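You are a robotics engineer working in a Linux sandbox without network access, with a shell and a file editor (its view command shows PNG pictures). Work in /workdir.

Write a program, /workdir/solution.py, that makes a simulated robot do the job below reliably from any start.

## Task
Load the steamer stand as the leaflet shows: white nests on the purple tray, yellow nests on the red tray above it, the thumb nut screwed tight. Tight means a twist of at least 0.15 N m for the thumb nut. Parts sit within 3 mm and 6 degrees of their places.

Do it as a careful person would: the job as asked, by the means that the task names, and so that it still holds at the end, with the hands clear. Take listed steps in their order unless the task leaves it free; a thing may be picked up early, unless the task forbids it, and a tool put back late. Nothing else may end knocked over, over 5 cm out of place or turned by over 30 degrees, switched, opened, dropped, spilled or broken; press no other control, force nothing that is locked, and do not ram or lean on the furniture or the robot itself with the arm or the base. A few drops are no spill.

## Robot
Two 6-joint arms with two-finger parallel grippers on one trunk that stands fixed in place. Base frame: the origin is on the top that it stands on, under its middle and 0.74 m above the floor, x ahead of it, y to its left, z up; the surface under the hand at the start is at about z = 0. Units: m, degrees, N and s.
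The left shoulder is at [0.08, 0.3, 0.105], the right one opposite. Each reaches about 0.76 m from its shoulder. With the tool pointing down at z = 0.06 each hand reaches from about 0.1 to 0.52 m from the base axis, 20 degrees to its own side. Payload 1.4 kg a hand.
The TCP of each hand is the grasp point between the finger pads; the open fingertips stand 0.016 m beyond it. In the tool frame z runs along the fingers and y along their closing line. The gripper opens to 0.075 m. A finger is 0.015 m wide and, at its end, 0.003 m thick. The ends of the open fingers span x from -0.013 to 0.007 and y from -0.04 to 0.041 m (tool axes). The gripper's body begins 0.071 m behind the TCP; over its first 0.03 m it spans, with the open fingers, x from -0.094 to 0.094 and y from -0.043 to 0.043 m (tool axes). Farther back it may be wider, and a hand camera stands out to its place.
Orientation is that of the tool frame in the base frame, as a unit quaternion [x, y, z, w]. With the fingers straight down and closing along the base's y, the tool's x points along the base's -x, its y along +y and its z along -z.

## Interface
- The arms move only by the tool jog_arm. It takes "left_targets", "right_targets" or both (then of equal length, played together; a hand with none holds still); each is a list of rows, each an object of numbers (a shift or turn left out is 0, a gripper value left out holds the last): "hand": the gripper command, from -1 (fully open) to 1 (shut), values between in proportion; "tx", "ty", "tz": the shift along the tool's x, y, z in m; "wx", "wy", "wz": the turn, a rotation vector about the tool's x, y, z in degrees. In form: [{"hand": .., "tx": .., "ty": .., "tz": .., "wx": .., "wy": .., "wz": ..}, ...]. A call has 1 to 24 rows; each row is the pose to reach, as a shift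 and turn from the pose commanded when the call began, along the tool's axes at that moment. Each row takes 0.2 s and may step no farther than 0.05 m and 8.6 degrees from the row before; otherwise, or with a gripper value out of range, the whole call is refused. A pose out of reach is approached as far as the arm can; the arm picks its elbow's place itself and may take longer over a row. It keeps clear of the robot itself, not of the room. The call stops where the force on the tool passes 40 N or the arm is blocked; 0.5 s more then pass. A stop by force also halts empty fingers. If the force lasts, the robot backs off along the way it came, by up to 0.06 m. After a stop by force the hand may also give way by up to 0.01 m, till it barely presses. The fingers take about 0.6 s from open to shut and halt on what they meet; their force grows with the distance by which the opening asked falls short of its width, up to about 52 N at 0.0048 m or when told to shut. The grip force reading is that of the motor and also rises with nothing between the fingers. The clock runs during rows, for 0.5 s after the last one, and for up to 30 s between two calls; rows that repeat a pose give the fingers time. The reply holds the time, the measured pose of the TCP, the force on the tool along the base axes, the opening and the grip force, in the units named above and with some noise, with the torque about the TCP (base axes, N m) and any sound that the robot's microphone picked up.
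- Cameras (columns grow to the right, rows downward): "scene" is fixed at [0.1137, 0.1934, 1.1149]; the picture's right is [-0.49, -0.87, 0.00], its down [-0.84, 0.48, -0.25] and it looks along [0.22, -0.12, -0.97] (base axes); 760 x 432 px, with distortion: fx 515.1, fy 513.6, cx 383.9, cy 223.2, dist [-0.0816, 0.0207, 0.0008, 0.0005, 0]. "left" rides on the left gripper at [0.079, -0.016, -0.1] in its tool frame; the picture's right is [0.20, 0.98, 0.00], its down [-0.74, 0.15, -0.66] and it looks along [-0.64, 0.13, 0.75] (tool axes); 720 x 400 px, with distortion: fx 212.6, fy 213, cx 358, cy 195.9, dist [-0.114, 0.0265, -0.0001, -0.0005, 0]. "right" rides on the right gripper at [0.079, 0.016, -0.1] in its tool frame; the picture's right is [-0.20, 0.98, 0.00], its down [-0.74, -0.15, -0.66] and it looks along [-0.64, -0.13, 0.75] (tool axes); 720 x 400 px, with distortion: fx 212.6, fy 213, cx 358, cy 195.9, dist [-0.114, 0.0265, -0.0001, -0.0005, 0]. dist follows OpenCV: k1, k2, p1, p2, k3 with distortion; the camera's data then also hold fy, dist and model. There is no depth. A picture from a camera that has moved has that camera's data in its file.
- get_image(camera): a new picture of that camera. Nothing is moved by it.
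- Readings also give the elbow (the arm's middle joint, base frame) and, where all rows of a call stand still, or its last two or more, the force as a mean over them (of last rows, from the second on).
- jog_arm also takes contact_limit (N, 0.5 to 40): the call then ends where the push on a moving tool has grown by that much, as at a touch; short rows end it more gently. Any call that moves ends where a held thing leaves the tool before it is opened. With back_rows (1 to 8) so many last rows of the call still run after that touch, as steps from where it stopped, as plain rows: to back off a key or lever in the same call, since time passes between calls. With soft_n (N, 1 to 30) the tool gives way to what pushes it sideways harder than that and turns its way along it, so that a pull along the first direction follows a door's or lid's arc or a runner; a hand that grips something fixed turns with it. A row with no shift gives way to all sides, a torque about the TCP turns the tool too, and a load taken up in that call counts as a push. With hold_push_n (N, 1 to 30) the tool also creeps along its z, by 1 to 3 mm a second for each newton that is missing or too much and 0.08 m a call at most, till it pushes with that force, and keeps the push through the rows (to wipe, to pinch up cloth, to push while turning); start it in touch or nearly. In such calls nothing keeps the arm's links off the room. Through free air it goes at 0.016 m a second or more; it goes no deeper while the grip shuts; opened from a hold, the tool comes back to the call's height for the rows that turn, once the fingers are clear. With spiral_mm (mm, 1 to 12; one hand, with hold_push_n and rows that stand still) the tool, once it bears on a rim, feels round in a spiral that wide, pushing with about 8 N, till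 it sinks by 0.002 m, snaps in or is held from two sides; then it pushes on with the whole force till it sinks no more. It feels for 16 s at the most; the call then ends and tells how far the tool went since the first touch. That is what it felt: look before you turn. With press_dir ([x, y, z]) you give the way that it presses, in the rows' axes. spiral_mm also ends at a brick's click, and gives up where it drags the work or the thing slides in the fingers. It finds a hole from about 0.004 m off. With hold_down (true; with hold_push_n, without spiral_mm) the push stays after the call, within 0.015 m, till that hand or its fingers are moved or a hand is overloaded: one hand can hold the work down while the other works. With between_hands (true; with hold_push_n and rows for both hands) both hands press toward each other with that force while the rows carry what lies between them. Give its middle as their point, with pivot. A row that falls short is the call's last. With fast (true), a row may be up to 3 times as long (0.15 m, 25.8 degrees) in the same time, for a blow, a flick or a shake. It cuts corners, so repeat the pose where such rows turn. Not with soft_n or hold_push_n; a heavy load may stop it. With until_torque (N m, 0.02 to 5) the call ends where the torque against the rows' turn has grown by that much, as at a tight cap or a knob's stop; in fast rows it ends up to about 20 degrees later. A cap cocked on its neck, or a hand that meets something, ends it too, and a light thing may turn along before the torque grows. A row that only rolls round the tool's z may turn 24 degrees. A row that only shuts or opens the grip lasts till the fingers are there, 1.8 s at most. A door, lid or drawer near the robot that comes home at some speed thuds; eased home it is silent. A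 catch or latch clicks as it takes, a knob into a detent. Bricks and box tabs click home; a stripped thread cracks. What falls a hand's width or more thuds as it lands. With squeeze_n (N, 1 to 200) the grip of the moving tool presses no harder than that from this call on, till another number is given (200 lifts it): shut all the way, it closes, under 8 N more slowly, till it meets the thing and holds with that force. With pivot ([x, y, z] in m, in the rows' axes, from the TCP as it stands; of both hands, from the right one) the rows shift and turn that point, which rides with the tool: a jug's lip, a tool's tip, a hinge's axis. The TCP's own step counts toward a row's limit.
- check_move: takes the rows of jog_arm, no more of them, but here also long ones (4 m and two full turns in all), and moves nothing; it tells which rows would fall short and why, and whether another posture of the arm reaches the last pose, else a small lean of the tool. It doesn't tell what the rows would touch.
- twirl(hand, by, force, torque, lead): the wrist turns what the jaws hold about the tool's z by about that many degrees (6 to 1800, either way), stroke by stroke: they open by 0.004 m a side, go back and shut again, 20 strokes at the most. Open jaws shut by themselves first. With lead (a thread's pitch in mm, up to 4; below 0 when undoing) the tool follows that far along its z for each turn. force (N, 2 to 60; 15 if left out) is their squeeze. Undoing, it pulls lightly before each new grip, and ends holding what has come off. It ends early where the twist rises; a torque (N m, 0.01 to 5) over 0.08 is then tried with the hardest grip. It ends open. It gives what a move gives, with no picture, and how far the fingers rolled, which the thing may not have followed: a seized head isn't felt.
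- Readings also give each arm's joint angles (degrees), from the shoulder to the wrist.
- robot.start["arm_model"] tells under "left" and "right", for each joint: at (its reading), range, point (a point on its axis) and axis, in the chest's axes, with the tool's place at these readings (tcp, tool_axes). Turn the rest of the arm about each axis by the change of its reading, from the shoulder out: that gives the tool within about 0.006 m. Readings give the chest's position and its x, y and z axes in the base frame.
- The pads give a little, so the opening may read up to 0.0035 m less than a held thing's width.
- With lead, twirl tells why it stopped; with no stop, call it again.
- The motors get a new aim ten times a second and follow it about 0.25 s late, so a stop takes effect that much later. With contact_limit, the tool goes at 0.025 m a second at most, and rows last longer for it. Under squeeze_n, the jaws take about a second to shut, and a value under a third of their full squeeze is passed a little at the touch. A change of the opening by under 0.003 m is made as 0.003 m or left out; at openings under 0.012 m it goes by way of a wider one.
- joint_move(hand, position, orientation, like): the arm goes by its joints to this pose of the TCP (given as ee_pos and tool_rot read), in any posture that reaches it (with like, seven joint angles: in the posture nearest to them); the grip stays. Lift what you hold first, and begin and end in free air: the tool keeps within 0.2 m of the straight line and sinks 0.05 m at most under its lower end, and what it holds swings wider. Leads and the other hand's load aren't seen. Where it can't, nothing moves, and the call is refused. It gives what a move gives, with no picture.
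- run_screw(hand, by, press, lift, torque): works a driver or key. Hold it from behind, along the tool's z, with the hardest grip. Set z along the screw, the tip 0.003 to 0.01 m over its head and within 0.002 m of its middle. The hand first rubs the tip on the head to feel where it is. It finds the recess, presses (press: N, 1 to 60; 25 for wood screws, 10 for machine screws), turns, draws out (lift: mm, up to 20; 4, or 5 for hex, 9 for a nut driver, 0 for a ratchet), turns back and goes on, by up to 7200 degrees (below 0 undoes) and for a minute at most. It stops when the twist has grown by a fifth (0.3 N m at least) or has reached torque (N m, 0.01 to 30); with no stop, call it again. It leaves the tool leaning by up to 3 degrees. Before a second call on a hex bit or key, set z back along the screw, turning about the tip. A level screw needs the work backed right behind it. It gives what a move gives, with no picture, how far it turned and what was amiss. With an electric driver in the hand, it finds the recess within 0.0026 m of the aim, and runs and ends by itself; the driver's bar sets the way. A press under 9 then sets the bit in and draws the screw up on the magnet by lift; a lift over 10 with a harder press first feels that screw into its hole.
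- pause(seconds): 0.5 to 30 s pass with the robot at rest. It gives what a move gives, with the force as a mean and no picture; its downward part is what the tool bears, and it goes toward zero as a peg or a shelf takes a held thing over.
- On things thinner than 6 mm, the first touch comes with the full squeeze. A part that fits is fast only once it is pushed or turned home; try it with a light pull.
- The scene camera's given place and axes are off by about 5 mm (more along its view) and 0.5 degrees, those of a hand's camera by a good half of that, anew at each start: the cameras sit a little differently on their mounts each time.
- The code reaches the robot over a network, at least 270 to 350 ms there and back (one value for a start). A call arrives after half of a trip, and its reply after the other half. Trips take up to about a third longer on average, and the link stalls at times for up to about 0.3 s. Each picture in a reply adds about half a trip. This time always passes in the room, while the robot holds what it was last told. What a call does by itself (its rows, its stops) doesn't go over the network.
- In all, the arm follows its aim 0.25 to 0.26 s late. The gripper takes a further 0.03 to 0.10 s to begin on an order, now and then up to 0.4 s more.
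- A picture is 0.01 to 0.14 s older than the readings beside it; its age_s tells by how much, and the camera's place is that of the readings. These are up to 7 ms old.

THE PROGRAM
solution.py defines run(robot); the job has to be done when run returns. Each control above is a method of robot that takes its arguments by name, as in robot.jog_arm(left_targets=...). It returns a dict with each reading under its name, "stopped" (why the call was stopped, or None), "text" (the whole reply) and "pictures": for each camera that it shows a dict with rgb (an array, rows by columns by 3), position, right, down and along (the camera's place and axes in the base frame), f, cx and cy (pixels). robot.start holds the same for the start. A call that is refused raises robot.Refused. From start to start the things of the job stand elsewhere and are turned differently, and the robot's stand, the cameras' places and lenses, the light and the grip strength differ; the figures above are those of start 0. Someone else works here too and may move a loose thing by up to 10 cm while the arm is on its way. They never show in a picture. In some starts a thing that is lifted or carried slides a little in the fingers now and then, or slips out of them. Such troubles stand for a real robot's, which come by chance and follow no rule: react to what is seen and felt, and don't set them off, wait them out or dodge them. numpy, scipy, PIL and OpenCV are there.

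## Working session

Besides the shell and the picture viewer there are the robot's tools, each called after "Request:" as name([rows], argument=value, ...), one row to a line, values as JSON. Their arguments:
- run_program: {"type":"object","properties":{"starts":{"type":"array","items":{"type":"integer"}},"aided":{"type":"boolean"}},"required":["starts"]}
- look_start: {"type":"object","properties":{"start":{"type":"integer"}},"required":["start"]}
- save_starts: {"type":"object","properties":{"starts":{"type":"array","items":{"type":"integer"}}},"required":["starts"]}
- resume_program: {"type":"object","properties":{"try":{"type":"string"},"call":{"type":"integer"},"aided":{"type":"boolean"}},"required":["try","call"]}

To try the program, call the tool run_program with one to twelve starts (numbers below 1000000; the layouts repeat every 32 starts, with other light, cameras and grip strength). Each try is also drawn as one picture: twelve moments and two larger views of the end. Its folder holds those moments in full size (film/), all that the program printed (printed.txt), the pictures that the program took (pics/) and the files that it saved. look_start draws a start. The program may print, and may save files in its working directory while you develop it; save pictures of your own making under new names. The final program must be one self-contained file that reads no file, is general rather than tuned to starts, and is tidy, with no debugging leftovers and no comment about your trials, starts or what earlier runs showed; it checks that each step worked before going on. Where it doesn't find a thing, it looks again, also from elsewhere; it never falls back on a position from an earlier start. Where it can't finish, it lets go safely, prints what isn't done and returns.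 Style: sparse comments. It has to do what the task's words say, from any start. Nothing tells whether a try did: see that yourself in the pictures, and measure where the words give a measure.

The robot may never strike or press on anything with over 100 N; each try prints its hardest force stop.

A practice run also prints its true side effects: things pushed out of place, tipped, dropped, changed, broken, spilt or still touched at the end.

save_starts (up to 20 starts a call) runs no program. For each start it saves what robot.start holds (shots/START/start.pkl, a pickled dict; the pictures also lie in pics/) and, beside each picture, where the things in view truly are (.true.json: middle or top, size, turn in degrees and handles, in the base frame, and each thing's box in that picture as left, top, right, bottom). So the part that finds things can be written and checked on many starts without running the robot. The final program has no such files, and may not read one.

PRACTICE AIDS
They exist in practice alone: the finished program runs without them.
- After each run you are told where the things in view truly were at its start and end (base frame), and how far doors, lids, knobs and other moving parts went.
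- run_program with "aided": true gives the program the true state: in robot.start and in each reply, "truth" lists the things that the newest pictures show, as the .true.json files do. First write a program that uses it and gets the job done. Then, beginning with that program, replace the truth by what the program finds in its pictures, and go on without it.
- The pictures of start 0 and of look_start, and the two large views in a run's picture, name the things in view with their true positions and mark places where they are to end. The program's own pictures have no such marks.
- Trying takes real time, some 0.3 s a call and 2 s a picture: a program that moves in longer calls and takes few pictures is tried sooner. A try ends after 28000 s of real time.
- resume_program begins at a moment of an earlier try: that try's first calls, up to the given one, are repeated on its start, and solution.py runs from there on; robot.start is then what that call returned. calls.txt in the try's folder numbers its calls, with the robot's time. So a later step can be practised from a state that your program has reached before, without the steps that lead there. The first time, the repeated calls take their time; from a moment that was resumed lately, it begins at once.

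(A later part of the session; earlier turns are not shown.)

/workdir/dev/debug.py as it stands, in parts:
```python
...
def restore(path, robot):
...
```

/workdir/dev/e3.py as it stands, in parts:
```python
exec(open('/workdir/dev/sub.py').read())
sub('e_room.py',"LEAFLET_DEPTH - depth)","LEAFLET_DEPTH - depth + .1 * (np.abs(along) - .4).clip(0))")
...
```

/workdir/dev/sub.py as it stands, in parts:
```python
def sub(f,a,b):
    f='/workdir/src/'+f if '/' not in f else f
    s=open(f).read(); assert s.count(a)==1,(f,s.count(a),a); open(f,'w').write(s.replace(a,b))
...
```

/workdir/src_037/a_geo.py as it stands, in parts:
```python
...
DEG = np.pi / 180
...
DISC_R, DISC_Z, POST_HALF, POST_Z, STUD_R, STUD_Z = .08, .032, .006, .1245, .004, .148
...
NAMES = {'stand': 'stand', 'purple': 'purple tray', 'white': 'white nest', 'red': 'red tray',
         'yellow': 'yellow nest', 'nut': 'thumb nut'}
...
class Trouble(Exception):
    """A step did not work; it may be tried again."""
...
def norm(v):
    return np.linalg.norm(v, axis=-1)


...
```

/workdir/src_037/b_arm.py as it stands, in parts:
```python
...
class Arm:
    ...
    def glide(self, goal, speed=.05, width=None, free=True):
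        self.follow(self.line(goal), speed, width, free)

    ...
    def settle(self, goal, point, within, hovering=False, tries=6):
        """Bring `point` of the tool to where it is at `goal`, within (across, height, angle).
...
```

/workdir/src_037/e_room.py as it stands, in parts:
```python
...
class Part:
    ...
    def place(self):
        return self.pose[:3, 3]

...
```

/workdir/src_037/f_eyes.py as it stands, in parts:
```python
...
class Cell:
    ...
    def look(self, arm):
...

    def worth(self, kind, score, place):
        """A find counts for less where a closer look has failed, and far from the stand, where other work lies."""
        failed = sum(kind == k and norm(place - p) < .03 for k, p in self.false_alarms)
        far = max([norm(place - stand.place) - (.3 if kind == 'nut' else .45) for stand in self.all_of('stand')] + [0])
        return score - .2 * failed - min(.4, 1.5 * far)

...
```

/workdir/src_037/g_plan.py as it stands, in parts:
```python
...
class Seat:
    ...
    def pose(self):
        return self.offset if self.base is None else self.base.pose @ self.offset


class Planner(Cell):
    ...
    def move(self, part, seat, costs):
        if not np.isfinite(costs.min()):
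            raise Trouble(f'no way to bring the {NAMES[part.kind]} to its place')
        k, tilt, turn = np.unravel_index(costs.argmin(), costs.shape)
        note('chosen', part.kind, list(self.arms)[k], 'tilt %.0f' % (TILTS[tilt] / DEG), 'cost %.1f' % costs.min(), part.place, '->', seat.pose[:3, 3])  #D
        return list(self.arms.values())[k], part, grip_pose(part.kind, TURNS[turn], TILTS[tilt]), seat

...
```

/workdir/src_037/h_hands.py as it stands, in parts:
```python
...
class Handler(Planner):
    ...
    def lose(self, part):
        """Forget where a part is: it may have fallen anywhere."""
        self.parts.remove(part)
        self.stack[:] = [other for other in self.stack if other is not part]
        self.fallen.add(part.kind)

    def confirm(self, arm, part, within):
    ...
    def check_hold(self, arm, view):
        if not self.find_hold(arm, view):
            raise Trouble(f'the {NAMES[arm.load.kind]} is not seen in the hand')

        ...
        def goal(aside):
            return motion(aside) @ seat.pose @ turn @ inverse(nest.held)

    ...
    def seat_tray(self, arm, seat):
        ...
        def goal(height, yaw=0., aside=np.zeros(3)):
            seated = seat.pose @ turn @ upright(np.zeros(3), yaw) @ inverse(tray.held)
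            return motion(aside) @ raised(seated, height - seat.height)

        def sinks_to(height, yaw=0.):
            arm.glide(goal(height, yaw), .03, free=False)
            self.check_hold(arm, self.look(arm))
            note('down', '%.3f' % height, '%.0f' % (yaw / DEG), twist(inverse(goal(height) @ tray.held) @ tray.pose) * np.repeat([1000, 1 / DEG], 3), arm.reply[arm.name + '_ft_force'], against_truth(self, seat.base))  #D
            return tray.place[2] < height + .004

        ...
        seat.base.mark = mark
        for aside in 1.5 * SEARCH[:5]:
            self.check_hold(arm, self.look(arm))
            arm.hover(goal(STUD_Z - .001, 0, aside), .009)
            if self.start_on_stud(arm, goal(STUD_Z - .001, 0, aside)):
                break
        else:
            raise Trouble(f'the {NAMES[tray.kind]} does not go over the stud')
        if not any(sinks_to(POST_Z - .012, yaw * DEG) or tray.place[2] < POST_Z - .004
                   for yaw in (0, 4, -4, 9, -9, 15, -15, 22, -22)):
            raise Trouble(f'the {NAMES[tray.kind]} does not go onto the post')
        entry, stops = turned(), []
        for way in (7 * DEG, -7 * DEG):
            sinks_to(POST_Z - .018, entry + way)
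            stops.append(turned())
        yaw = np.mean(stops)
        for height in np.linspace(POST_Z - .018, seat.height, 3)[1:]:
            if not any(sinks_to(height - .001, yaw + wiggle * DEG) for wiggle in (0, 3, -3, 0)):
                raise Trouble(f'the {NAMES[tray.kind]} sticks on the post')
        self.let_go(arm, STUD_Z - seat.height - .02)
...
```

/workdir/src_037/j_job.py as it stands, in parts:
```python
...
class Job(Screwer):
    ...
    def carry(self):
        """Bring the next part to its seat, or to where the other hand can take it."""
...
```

```bash
cd /workdir && cat src/b_arm.py
```

```text
# ---------------------------------------------------------------- arms

JOINTS = [0, 1, 3, 4, 5, 6]
# Spread of an arm's errors: joint offsets, sag of four joints, base pose, camera mount.
ARM_SPREAD = np.r_[[2.5 * DEG] * 6, .015, .015, .15, .15, [.007] * 3, [.8 * DEG] * 3, [.003] * 3, [.3 * DEG] * 3]
# How far friction makes each joint trail its aim, more per kg m that it bears, and how far a tray weighs it down.
LAG, LAG_GROWTH = np.array([.5, .38, .95, .38, .68, .65]) * DEG, np.array([0, .8, 0, 3.9, 17, 0]) * DEG
DROOP, TRAY_DROOP = np.array([0, .12, .08, .1, 0, 0]) * DEG, np.array([0, .2, .15, .4, 0, 0]) * DEG


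def hand_spheres(width, side):
    """Spheres (x, y, z, radius) that fill the hand, in the tool frame."""
    out = []
    for z in (.014, .009, .003, -.004, -.012, -.021, -.031, -.042, -.053):
        r = np.interp(z, [-.05, -.03, .016], [.012, .007, .0015])
        back = np.interp(z, [-.061, -.05, -.034, -.014, .016], [-.094, -.065, -.045, -.024, -.006])
        for x in np.linspace(back + r, .006 - r, 2 + int((.006 - back - 2 * r) / max(.007, 1.3 * r))):
            out += [(x, s * (width / 2 + r), z, r) for s in (-1, 1)]
    half = max(.032, width / 2 + .016)
    out += [(x, y, -.075, .013) for x in np.linspace(-.082, -.005, 6) for y in np.linspace(-half, half, 7)]
    out += [(-.044, 0, z, .033) for z in (-.1, -.125, -.15, -.175)] + [(-.08, 0, -.1, .018)]
    out += [(x, -.013 * side, -.105, .007) for x in np.linspace(-.01, .055, 7)]
    return np.array(out + [(.079, -.016 * side, -.1, .016), (.085, -.017 * side, -.114, .021)])


class Arm:
    """One arm: kinematics with and without its errors, and moves that allow for joint friction."""

    def __init__(self, robot, name):
        start, model = robot.start, robot.start['arm_model'][name]
        self.robot, self.name, self.side = robot, name, 1 if name == 'left' else -1
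        self.at = np.array(model['at'])[JOINTS] * DEG
        self.low, self.high = np.array(model['range'])[JOINTS].T * DEG
        self.points = np.array(model['point'])[JOINTS] + start['chest position']
        self.axes = unit(np.array(model['axis'])[JOINTS])
        self.screws = np.zeros((6, 4, 4))
        self.screws[:, :3, :3] = np.cross(np.eye(3), self.axes[:, None])
        self.screws[:, :3, 3] = np.cross(self.points, self.axes)
        self.flange = from_axes(np.add(model['tcp'], start['chest position']), model['tool_axes'])
        self.mount = inverse(self.flange) @ camera_pose(start['pictures'][name])
        self.base = self.points[0] * [1, 1, 0]
        self.errors, self.drag, self.gains = np.zeros(len(ARM_SPREAD)), np.zeros((2, 6)), np.ones(3, np.float32)
        self.q, self.aim, self.adrift = self.at.copy(), self.at.copy(), True
        self.width, self.load, self.hold = start[name + '_width'], None, None

    def burden(self, q):
        """The arm's weight as a torque on each joint, in kg m."""
        at, along = self.joints(self.links(q))
        masses = np.stack([at[..., 1:3, :].mean(-2), at[..., 2:4, :].mean(-2), at[..., 4, :], at[..., 5, :]], -2)
        levers = masses[..., None, :, :] - at[..., None, :]
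        borne = np.triu(np.ones((6, 4)), -1) * [1.5, 1, .9, .7]
        return (np.cross((levers * borne[..., None]).sum(-2), -UP) * along).sum(-1)

    def links(self, q, errors=None):
        if errors is not None:
            q = q + errors[..., :6] + self.burden(q) * (errors[..., 6:10] @ np.eye(4, 6, 1))
            T = motion(self.points[0] + errors[..., 10:13], errors[..., 13:16]) @ motion(-self.points[0])
        else:
            T = np.eye(4)
        out = []
        for i, screw in enumerate(self.screws):
            angle = (q[..., i] - self.at[i])[..., None, None]
            T = T @ (np.eye(4) + np.sin(angle) * screw + (1 - np.cos(angle)) * (screw @ screw))
            out.append(T)
        return np.stack(out, -3)

    def joints(self, links):
        turn = links[..., :3, :3]
        return (turn @ self.points[..., None])[..., 0] + links[..., :3, 3], (turn @ self.axes[..., None])[..., 0]

    def read_pose(self, q):
        return self.links(q)[..., 5, :, :] @ self.flange

    def tool(self, q=None):
        return self.links(self.q if q is None else q, self.errors)[..., 5, :, :] @ self.flange

    def eye(self, q, errors=None):
        errors = self.errors if errors is None else errors
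        return self.links(q, errors)[..., 5, :, :] @ self.flange @ self.lens(errors)

    def lens(self, errors=None):
        errors = self.errors if errors is None else errors
        return motion(errors[..., 16:19]) @ self.mount @ motion(np.zeros(3), errors[..., 19:])

    def sensitivity(self, q, pose):
        """A pose in the camera's frame, and how that changes with the arm's errors."""
        varied = self.errors + 1e-5 * np.eye(len(self.errors) + 1, len(self.errors), -1)
        seen = inverse(self.eye(q[..., None, :], varied)) @ pose[..., None, :, :]
        change = twist(inverse(seen[..., :1, :, :]) @ seen[..., 1:, :, :])
        return seen[..., 0, :, :], np.swapaxes(change, -1, -2) / 1e-5

    def jacobian(self, links, point):
        at, along = self.joints(links)
        return np.swapaxes(np.concatenate([np.cross(along, point[..., None, :] - at), along], -1), -1, -2)

    def solve(self, goal, q=None, true=True, margin=3 * DEG):
        """Joint readings at which the tool is at `goal`, and whether there are any."""
        low, high = self.low + margin, self.high - margin
        low[2] += 3 * margin
        if q is None:
            bearing = bearing_of(goal[..., :3, 3] - self.base)
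            roll = wrap(heading_of(goal) - bearing)
            q = vec(bearing * np.sign(self.axes[0, 2]), .3, 1.4, 1, np.pi / 2, roll * np.sign(self.axes[5, 2]))
        q = np.clip(np.broadcast_to(q, goal.shape[:-2] + (6,)), low, high)
        for _ in range(16):
            links = self.links(q, self.errors if true else None)
            T = links[..., 5, :, :] @ self.flange
            miss = np.concatenate([(goal - T)[..., :3, 3], twist(goal @ inverse(T))[..., 3:]], -1)
            if np.abs(miss).max() < 1e-5:
                break
            J = self.jacobian(links, T[..., :3, 3])
            Jt = np.swapaxes(J, -1, -2)
            step = np.linalg.solve(Jt @ J + 1e-4 * np.eye(6), Jt @ miss[..., None])[..., 0]
            q = np.clip(q + step / np.maximum(1, np.abs(step).max(-1, keepdims=True) / .5), low, high)
        return q, np.abs(miss).max(-1) < 5e-4

    def hand(self, width=None, load=None):
        hand = hand_spheres(self.width if width is None else width, self.side)
        return hand if load is None else np.vstack([load, hand])

    def own_gap(self, q, hand, errors=None):
        """Least gap between these spheres of the hand and the arm's own foot, shoulder and links."""
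        links = self.links(q, errors)
        at, _ = self.joints(links)
        centres, radii = apply(links[..., 5, :, :] @ self.flange, hand[:, :3]), hand[:, 3]
        foot = np.minimum(*(norm((np.abs(centres - self.base) - half).clip(0))
                            for half in ([.052, .052, .055], [.04, .1, .022]))) - radii
        turret = gap_to(centres, radii, (*self.base[:2], .052, 0, .137))
        shoulder, elbow, wrist = (at[..., i:i + 1, :] for i in (1, 2, 3))
        front, bend = shoulder + .018 * unit((shoulder - self.base) * [1, 1, 0]), .66 * shoulder + .34 * elbow
        upper = np.minimum(distance_to(centres, front, bend), distance_to(centres, bend, elbow)) - radii - .032
        fore = distance_to(centres[..., -1:, :], elbow, wrist) - .06
        return np.minimum(np.minimum(foot, turret), np.minimum(upper, fore)).min(-1)

    def spheres(self, q, width=None, load=None):
        """Centres and radii of spheres round the hand, its load and the arm."""
        links = self.links(q, self.errors)
        hand = self.hand(width, load)
        at, _ = self.joints(links)
        share = np.linspace(0, 1, 7)[:, None]
        limbs = [at[..., i:i + 1, :] * (1 - share) + at[..., i + 1:i + 2, :] * share for i in (2, 1)]
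        centres = [apply(links[..., 5, :, :] @ self.flange, hand[:, :3]), at[..., 4:5, :]] + limbs
        return np.concatenate(centres, -2), np.r_[hand[:, 3], [.04] * 15]

    def call(self, control, **arguments):
        try:
            reply = getattr(self.robot, control)(**arguments)
            self.reply = reply  #D
        except self.robot.Refused as refusal:
            raise Trouble(f'the {self.name} arm refused: {refusal}') from None
        read = motion(reply[self.name + '_ee_pos'], Rotation.from_quat(reply[self.name + '_tool_rot']).as_rotvec())
        self.q = self.solve(read, np.array(reply[self.name + '_joint angles'])[JOINTS] * DEG, False, -DEG)[0]
        self.width = reply[self.name + '_width']
        return reply

    def find_aim(self):
        """Rows count from the commanded pose, which only a joint move sets outright."""
        self.aim = np.clip(self.q, self.low + DEG, self.high - DEG)
        T = self.read_pose(self.aim)
        self.call('joint_move', hand=self.name, position=T[:3, 3].tolist(),
                  orientation=Rotation.from_matrix(T[:3, :3]).as_quat().tolist())
        self.adrift = False

    def send(self, aims, width=None, **options):
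        chain = np.vstack([self.aim, np.clip(aims, self.low + .3 * DEG, self.high - .3 * DEG)])
        counts = 1 + (self.lengths(chain) / .049).astype(int)
        aims = np.vstack([np.linspace(a, b, n + 1)[1:] for a, b, n in zip(chain, chain[1:], counts)])
        hand = {} if width is None else {'hand': float(np.clip(1 - 2 * width / WIDE_OPEN, -1, 1))}
        for batch in np.split(aims, range(24, len(aims), 24)):
            T = inverse(self.read_pose(self.aim)) @ self.read_pose(batch)
            steps = np.c_[T[:, :3, 3], Rotation.from_matrix(T[:, :3, :3]).as_rotvec(degrees=True)]
            rows = [dict(zip(('tx', 'ty', 'tz', 'wx', 'wy', 'wz'), step.tolist()), **hand) for step in steps]
            before = self.q.copy()  #D
            reply = self.call('jog_arm', **{self.name + '_targets': rows}, **options)
            DEV['moves'].append((len(DEV['log']), self.name, before, batch, self.q.copy(), self.load and self.load.kind, self.drag.copy(), sys._getframe(1).f_code.co_name))  #D
            self.aim = batch[-1]
            why = reply['stopped'] or next((key for key in reply if 'out of reach' in key), None)
            if why:
                self.aim, self.adrift = self.q.copy(), True
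                raise (Resisted if 'torque grew' in why else Trouble)(f'the {self.name} arm stopped: {why}')

    def ahead(self, q, way=0):
        """The aim that keeps the joints going that way (1 or -1) at q; with 0, friction alone holds them."""
        droop = DROOP + TRAY_DROOP * bool(self.load and self.load.is_tray)
        lag = LAG + LAG_GROWTH * np.abs(self.burden(q)) + self.drag.mean(0)
        return q - droop + (self.drag[0] - self.drag[1]) / 2 + way * lag

    def learn_drag(self, goal, way, rate):
        miss = np.clip((goal - self.q) * way, -.4 * DEG, .4 * DEG)
        self.drag = np.clip(self.drag + rate * miss * np.array([way > .9, way < -.9]), -.6 * DEG, .8 * DEG)

    def follow(self, path, speed, width=None, free=True, **options):
        """Run along closely spaced joint values, at no more than `speed` (m/s, at each of them)."""
        steps = self.lengths(path) + 1e-6
        speed = np.broadcast_to(speed, len(path))
        run = np.r_[0, np.cumsum(steps)]
        bound = np.r_[.02, speed[1:-1], .02] ** 2
        pace = np.sqrt((bound + .6 * np.abs(run - run[:, None])).min(1))
        times = np.r_[0, np.cumsum(2 * steps / (pace[1:] + pace[:-1]))]
        if times[-1] > 4.2 and len(path) > 2:
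            half = int(np.clip(np.searchsorted(times, times[-1] / 2), 1, len(path) - 2))
            self.follow(path[:half + 1], speed[:half + 1], width, False, **options)
            return self.follow(path[half:], speed[half:], width, free, **options)
        count = min(21, int(np.ceil(times[-1] / .2)))
        ticks = np.linspace(0, times[-1], count + 1)
        Q = np.stack([np.interp(ticks, times, column) for column in path.T], 1)
        rate = np.diff(Q, axis=0)
        ways = np.clip(np.cumsum(rate[:1], 0) / (.1 * DEG), -1, 1)
        for change in rate[1:]:
            ways = np.vstack([ways, np.clip(ways[-1] + change / (.1 * DEG), -1, 1)])
        lead = np.vstack([rate[1:], np.zeros(6)]) * [0, 0, 0, 1, 1, 1]
        aims = self.ahead(Q[1:], ways) + lead
        self.send(np.vstack([aims, aims[-1], self.ahead(Q[-1])]), width, **options)
        if free:
            self.learn_drag(Q[-1], ways[-1] * (np.abs(rate[-3:].sum(0)) > .3 * DEG), .2)

    def lengths(self, path):
        T = self.read_pose(path)
        step = twist(inverse(T[..., :-1, :, :]) @ T[..., 1:, :, :])
        joints = np.abs(np.diff(path, axis=-2)).max(-1)
        return np.maximum(norm(step[..., :3]), np.maximum(.36 * norm(step[..., 3:]), .25 * joints))

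    def line(self, goal, count=None):
        """Joint values along the straight way from here to a pose."""
        here = self.tool()
        turn = twist(inverse(here) @ goal)[3:]
        share = np.linspace(0, 1, count or 3 + int(norm((goal - here)[:3, 3]) / .004 + norm(turn) / DEG))[:, None]
        T = motion(share * (goal - here)[:3, 3]) @ here @ motion(np.zeros(3), share * turn)
        path, reached = self.solve(T, self.q, margin=.5 * DEG)
        if not reached[2:].all():
            raise OutOfReach(f'the {self.name} arm cannot reach there')
        return path

    def glide(self, goal, speed=.05, width=None, free=True):
        self.follow(self.line(goal), speed, width, free)

    def nudge(self, change):
        way, goal = np.sign(change), self.q + change
        self.send([self.ahead(goal, way)] * 3 + [self.ahead(goal)])
        self.learn_drag(goal, way, .5)

    def lowered(self, q, point, height):
        """q with the shoulder alone turned until `point` of the tool is at that height."""
        q = q.copy()
        for _ in range(3):
            links = self.links(q, self.errors)
            place = apply(links[5] @ self.flange, point)
            q[1] += (height - place[2]) / self.jacobian(links, place)[2, 1]
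        return q

    def glide_shoulder(self, angle):
        """Turn the shoulder alone, slowly, while friction holds the other joints."""
        way = np.sign(angle - self.q[1]) * np.eye(6)[1]
        path = np.linspace(self.q, self.q + way * abs(angle - self.q[1]), 7)[1:]
        self.send([*self.ahead(path, way), self.ahead(path[-1], way), self.ahead(path[-1])])

    def hover(self, goal, lift):
        """Go to where the shoulder alone will lower the tool by `lift` to the goal."""
        q = self.solve(goal, self.q, margin=DEG)[0]
        self.glide(self.tool(self.lowered(q, np.zeros(3), goal[2, 3] + lift)))

    def settle(self, goal, point, within, hovering=False, tries=6):
        """Bring `point` of the tool to where it is at `goal`, within (across, height, angle).

        The large joints move in jerks, so the wrist takes up what they leave. When hovering, the
        hand stays up, at a spot from which the shoulder alone will lower it to the goal.
        """
        target = apply(goal, point)
        scale = 1 / np.repeat(within, [2, 1, 3])
        for _ in range(tries):
            q = self.lowered(self.q, point, target[2]) if hovering else self.q
            links = self.links(q, self.errors)
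            T = links[5] @ self.flange
            miss = np.r_[target - apply(T, point), twist(goal @ inverse(T))[3:]] * scale
            note('   settle', miss)  #D
            if max(norm(miss[:2]), abs(miss[2]), norm(miss[3:])) < 1:
                return
            J = self.jacobian(links, apply(T, point)) * scale[:, None]
            jerk = np.array([.15, 0 if hovering else .15, .25, .1, .1, .1]) * DEG * norm(J.T) + .1
            options = []
            for chosen in map(np.array, itertools.product([False, True], repeat=6)):
                change = np.zeros(6)
                change[chosen] = np.linalg.lstsq(J[:, chosen], miss, rcond=None)[0]
                options.append((np.sum((miss - J @ change) ** 2) + np.sum(jerk[chosen] ** 2), change))
            change = min(options, key=lambda option: option[0])[1] * [1, not hovering, 1, 1, 1, 1]
            if not change.any():
                return
            self.nudge(change / max(1, np.abs(change).max() / (3 * DEG)))

    def rest(self):
        self.send([self.ahead(self.q)])

    def grip(self, width, squeeze=None):
        self.send([self.aim], width, **({} if squeeze is None else {'squeeze_n': squeeze}))
```

```bash
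cd /workdir && cat > /tmp/e1.py <<'EOF'
exec(open('dev/sub.py').read())
sub('src/h_hands.py','''        if not any(sinks_to(POST_Z - .012, yaw * DEG) or tray.place[2] < POST_Z - .004
                   for yaw in (0, 4, -4, 9, -9, 15, -15, 22, -22)):
            raise Trouble(f'the {NAMES[tray.kind]} does not go onto the post')
''','''        for yaw in np.array([0, 4, -4, 9, -9, 15, -15, 22, -22]) * DEG:
            if sinks_to(POST_Z - .012, yaw) or tray.place[2] < POST_Z - .004:
                break
            if norm((tray.place - seat.pose[:3, 3])[:2]) > .0015:
                arm.glide(goal(POST_Z + .009, yaw))
                self.check_hold(arm, self.look(arm))
                arm.settle(goal(POST_Z + .009, yaw), tray.held[:3, 3], (.0007, .003, 2 * DEG), tries=4)
        else:
            raise Trouble(f'the {NAMES[tray.kind]} does not go onto the post')
''')
sub('src/h_hands.py','''            self.parts.remove(part)
            self.false_alarms.append((part.kind, part.place))
            raise
''','''            self.dismiss(part)
            raise
''')
sub('src/g_plan.py','''        if not np.isfinite(costs.min()):
            raise Trouble(f'no way to bring''','''        if not np.isfinite(costs.min()):
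            self.dismiss(part)
            raise Trouble(f'no way to bring''')
sub('src/f_eyes.py','''    def worth(self, kind, score, place):''','''    def dismiss(self, part):
        self.parts.remove(part)
        self.false_alarms.append((part.kind, part.place))

    def worth(self, kind, score, place):''')
EOF
python /tmp/e1.py; cat dev/x14.py; cat dev/build.py; grep -n CHECKPOINT runs/036_start436/notes.txt runs/036_start434/notes.txt; cat dev/debug.py
```

```text
def run(robot):
    job = restore('/workdir/runs/034_start315/state_white80.pkl', robot)
    for part in job.parts:
        if part.kind == 'nut' or part.kind == 'yellow' and norm(part.place[:2] - [.35, -.163]) < .03:
            part.stray = True
    job.work()
    print('checked', job.checked)
import glob,sys,re
src=''.join(open(f).read() for f in sorted(glob.glob('/workdir/src/[a-y]_*.py')))
if sys.argv[1]=='final':
    src=''.join(l for l in src.splitlines(True) if not l.rstrip().endswith('#D'))
else:
    src+=open('/workdir/dev/debug.py').read()
    if sys.argv[1]!='dev': src+='\n\n'+open(sys.argv[1]).read()
    src+='\n\nrun = spied(run)\n'
open('/workdir/solution.py','w').write(src); compile(src,'solution.py','exec')
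runs/036_start436/notes.txt:413: 709.5 #318 CHECKPOINT 00 after call 318
runs/036_start436/notes.txt:442: 760.8 #343 CHECKPOINT 00 after call 343
runs/036_start436/notes.txt:637:1060.0 #489 CHECKPOINT 01 after call 489
runs/036_start436/notes.txt:679:1118.8 #519 CHECKPOINT 02 after call 519
runs/036_start436/notes.txt:720:1167.4 #545 CHECKPOINT 03 after call 545
runs/036_start436/notes.txt:761:1216.2 #573 CHECKPOINT 04 after call 573
runs/036_start436/notes.txt:799:1259.3 #599 CHECKPOINT 05 after call 599
runs/036_start436/notes.txt:860:1360.1 #647 CHECKPOINT 06 after call 647
runs/036_start436/notes.txt:899:1407.9 #673 CHECKPOINT 07 after call 673
runs/036_start436/notes.txt:939:1465.2 #703 CHECKPOINT 08 after call 703
runs/036_start436/notes.txt:982:1529.0 #736 CHECKPOINT 09 after call 736
runs/036_start436/notes.txt:1029:1581.9 #768 CHECKPOINT 10 after call 768
runs/036_start436/notes.txt:1068:1638.0 #797 CHECKPOINT 11 after call 797
runs/036_start436/notes.txt:1163:1978.6 #920 CHECKPOINT 12 after call 920
runs/036_start436/notes.txt:1176:1997.4 #928 CHECKPOINT 12 after call 928
runs/036_start434/notes.txt:167: 317.8 #141 CHECKPOINT 00 after call 141
runs/036_start434/notes.txt:191: 367.0 #162 CHECKPOINT 00 after call 162
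runs/036_start434/notes.txt:252: 454.2 #207 CHECKPOINT 01 after call 207
runs/036_start434/notes.txt:377: 614.9 #283 CHECKPOINT 02 after call 283
runs/036_start434/notes.txt:411: 652.4 #305 CHECKPOINT 03 after call 305
runs/036_start434/notes.txt:447: 692.7 #328 CHECKPOINT 04 after call 328


# ---- development only
import pickle, time, os, sys, traceback
np.set_printoptions(suppress=True, linewidth=200, precision=2)
DEV = {'truth': {}, 'log': [], 'notes': [], 'moves': [], 't': 0.}
TRUE_NAMES = {'white': 'white n', 'yellow': 'yellow n', 'nut': 'thumb', 'stand': 'steamer stand', 'purple': 'purple l', 'red': 'red l'}


def note(*words):
    DEV['notes'].append('%6.1f #%d ' % (DEV['t'], len(DEV['log'])) + ' '.join(str(w) for w in words))


def true_of(kind, place):
    L = [t for t in DEV['truth'].get('now', []) if t['name'].startswith(TRUE_NAMES[kind])]
    return min(L, key=lambda t: norm(np.array(t['centre'])[:2] - place[:2])) if L else None


def against_truth(cell, part):
    t = true_of(part.kind, part.place)
    if t is None:
        return ''
    h = SHAPES[part.kind][-1][1] / 2
    return 'TRUE %s err %s yaw %.0f/%.0f tilt %s' % (t['centre'], (apply(part.pose, h * UP) - t['centre']) * 1000, t['yaw'], yaw_of(part.pose) / DEG, t.get('tilt'))


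class Spy:
    def __init__(self, robot):
        self.inner, self.start, self.Refused = robot, robot.start, robot.Refused

    def __getattr__(self, name):
        if name.startswith('__') or name == 'inner':

        def call(**k):
            r = getattr(self.inner, name)(**k)
            DEV['t'] = r.get('t', DEV['t'])
            if r.get('truth'):
                DEV['truth']['now'] = r['truth']
            slim = dict(r)
            if r.get('pictures'):
                slim['pictures'] = {c: {**p, 'rgb': cv2.imencode('.png', p['rgb'])[1]} for c, p in r['pictures'].items()}
            DEV['log'].append((name, k, slim))
            extra = {a: b for a, b in r.items() if not a.startswith(('left_', 'right_', 'chest', 'left joints', 'right joints')) and a not in ('text', 'truth', 'pictures', 't', 'taken') and b}
            if extra:
                note('  !', name, extra)
            return r
        return call


def checkpoint(cell, name):
    robots = cell.robot
    cell.robot = None
    for arm in cell.arms.values():
        arm.robot = None
    pickle.dump(dump_state(cell), open('state_%s.pkl' % name, 'wb'))
    cell.robot = robots
    for arm in cell.arms.values():
        arm.robot = robots
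    note('CHECKPOINT', name, 'after call', len(DEV['log']))


class Keeper(pickle.Pickler):
    def reducer_override(self, obj):
        if isinstance(obj, type) and globals().get(obj.__name__) is obj and obj.__name__ in KEPT:
            return (eval, ('__import__("builtins").KEPT_CLASSES["%s"]' % obj.__name__,))
        return NotImplemented


KEPT = ('Screwer', 'Planner', 'Handler', 'Seat', 'Arm', 'Cell', 'Job', 'Part', 'Mark', 'Survey', 'Room', 'View', 'Fit')


def dump_state(cell):
    import io
    f = io.BytesIO()
    Keeper(f).dump(cell)
    return f.getvalue()


def restore(path, robot):
    import builtins
    builtins.KEPT_CLASSES = {k: globals().get(k) for k in KEPT}
    cell = pickle.loads(pickle.load(open(path, 'rb')))
    cell.robot = robot
    for arm in cell.arms.values():
        arm.robot = robot
    for part in cell.parts:
        part.lean = getattr(part, 'lean', 0)
    return cell


def spied(body):
    def run(robot):
        spy = Spy(robot)
        try:
            body(spy)
        except BaseException:
            note(traceback.format_exc())
            print(traceback.format_exc()[-200:])
        open('notes.txt', 'w').write('\n'.join(DEV['notes']) + '\n')
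        pickle.dump(DEV['moves'], open('moves.pkl', 'wb'))
        pickle.dump(DEV.get('exams', []), open('exams.pkl', 'wb'))
        pickle.dump((robot.start, DEV['log']), open('log.pkl', 'wb'))
    return run
```

```bash
cd /workdir && cat > dev/x15.py <<'EOF'
def run(robot):
    job = restore('/workdir/runs/036_start436/state_00.pkl', robot)
    job.carry()
    print([p.kind for p in job.stack])
EOF
python dev/build.py dev/x15.py
```

```text
(no output)
```

Request:
resume_program(try="036_start436", call=343, aided=true)

```text
start 436: the program ran to its end; ended at 870 s after 59 calls; force stops 0; side effects: none; picture: runs/037_start436/film.png
truly, at the start (base frame, m): steamer stand middle [0.326, 0.059, 0.074], turned -85.0 degrees; purple lined steaming tray middle [0.25, 0.375, 0.025], turned 89.0 degrees; white noodle nest middle [0.51, 0.111, 0.009], turned -146.0 degrees; white noodle nest middle [0.409, 0.218, 0.009], turned 8.0 degrees; white noodle nest middle [0.481, 0.323, 0.009], turned 142.0 degrees; white noodle nest middle [0.636, 0.414, 0.009], turned 84.0 degrees; red lined steaming tray middle [0.267, -0.23, 0.025], turned 159.0 degrees; yellow noodle nest middle [0.485, 0.025, 0.009], turned 92.0 degrees; yellow noodle nest middle [0.51, -0.063, 0.009], turned 127.0 degrees; yellow noodle nest middle [0.467, -0.217, 0.009], turned 151.0 degrees; yellow noodle nest middle [0.645, -0.282, 0.009], turned 9.0 degrees; thumb nut middle [0.151, 0.058, 0.012], turned 177.0 degrees; plunger cap middle [0.375, 0.51, 0.011], turned 90.0 degrees; stiff dough ball middle [0.265, 0.545, 0.023], turned 90.0 degrees; plunger peg middle [0.375, 0.585, 0.053], turned 90.0 degrees; steamer leaflet middle [0.671, 0.09, 0.133], turned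 -91.0 degrees
truly, at the end (base frame, m): steamer stand middle [0.326, 0.059, 0.074], turned -85.0 degrees; purple lined steaming tray middle [0.327, 0.058, 0.057], turned 5.0 degrees; white noodle nest middle [0.51, 0.111, 0.009], turned -146.0 degrees; white noodle nest middle [0.409, 0.218, 0.009], turned 8.0 degrees; white noodle nest middle [0.481, 0.323, 0.009], turned 142.0 degrees; white noodle nest middle [0.636, 0.414, 0.009], turned 84.0 degrees; red lined steaming tray middle [0.267, -0.23, 0.025], turned 159.0 degrees; yellow noodle nest middle [0.412, 0.422, 0.009], turned 117.0 degrees; yellow noodle nest middle [0.51, -0.063, 0.009], turned 127.0 degrees; yellow noodle nest middle [0.467, -0.217, 0.009], turned 151.0 degrees; yellow noodle nest middle [0.645, -0.282, 0.009], turned 9.0 degrees; thumb nut middle [0.151, 0.058, 0.012], turned 177.0 degrees; steamer leaflet middle [0.671, 0.09, 0.133], turned -91.0 degrees
['purple']
```

```bash
cd /workdir; grep "down\|settle\|on stud" runs/037_start436/notes.txt | cut -c1-200; python dev/build.py final; grep -n "#D\|note(\|DEV\|checkpoint\|traceback\|truth" solution.py; python -m pyflakes solution.py 2>&1 | head; awk 'length>120' solution.py | wc -l; wc -l solution.py
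```

```text
 790.2 #17    settle [ 0.23  1.33  0.9   0.1  -0.01  0.1 ]
 792.4 #18    settle [-0.29  1.54 -0.11  0.05  0.17  0.11]
 794.1 #19    settle [-0.36  1.2  -0.47 -0.03  0.2   0.15]
 795.7 #20    settle [-0.22 -0.11 -0.83  0.08  0.17  0.  ]
 821.2 #30    settle [ 3.89 -0.94  0.    0.03  0.    0.04]
 822.9 #31    settle [ 1.25 -1.2   0.   -0.17  0.25  0.33]
 824.5 #32    settle [ 1.47 -0.87  0.   -0.13  0.25  0.42]
 826.1 #33    settle [ 0.97 -1.35  0.   -0.17  0.26  0.36]
 827.8 #34    settle [-1.13  0.11  0.   -0.1   0.3   0.36]
 829.4 #35    settle [ 0.06  0.97  0.   -0.02  0.15  0.14]
 831.9 #37 on stud [ 1.08 -0.62 -6.78] [-1.3, -0.1, -0.9]
 835.1 #39 down 0.113 0 [ 2.38  2.58 15.63  0.66 -0.33 -0.27] [-1.9, 1.3, 3.8] TRUE [0.326, 0.059, 0.074] err [-3.1  -6.02 -0.57] yaw -85/0 tilt 0
 837.3 #41    settle [ 0.1  -0.48 -0.1   0.01 -0.02 -0.02]
 840.2 #43 down 0.113 4 [ 1.73  0.87 13.82  0.43 -0.68  3.67] [-1.8, 1.4, 3.6] TRUE [0.326, 0.059, 0.074] err [-3.1  -6.02 -0.57] yaw -85/0 tilt 0
 842.4 #45    settle [-2.53 -1.29  0.18 -0.08  0.06 -0.06]
 844.7 #46    settle [-0.79 -0.38  0.03  0.    0.   -0.  ]
 847.8 #48 down 0.113 -4 [-0.3  -0.21  3.32 -2.44  4.46 -3.82] [-1.2, 0.5, -1.3] TRUE [0.326, 0.059, 0.074] err [-3.1  -6.02 -0.57] yaw -85/0 tilt 0
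 851.8 #50 down 0.106 3 [ 0.31 -0.45  7.54  0.33  0.39  1.41] [-1.9, 2.4, 0.9] TRUE [0.326, 0.059, 0.074] err [-3.1  -6.02 -0.57] yaw -85/0 tilt 0
 856.4 #52 down 0.106 -11 [  0.69  -0.59   1.75  -0.12  -0.49 -10.26] [0.0, 0.0, -1.8] TRUE [0.326, 0.059, 0.074] err [-3.1  -6.02 -0.57] yaw -85/0 tilt 0
 860.6 #54 down 0.068 -4 [ 0.23  0.74 -4.35  0.25 -0.44 -4.2 ] [-1.3, 0.3, -1.2] TRUE [0.326, 0.059, 0.074] err [-3.1  -6.02 -0.57] yaw -85/0 tilt 0
 863.7 #56 down 0.031 -4 [ 0.58  0.51  2.7   0.24 -0.1  -4.6 ] [-0.2, 0.3, 1.4] TRUE [0.326, 0.059, 0.074] err [-3.1  -6.02 -0.57] yaw -85/0 tilt 0
python3.13: No module named pyflakes
0
2246 solution.py
```

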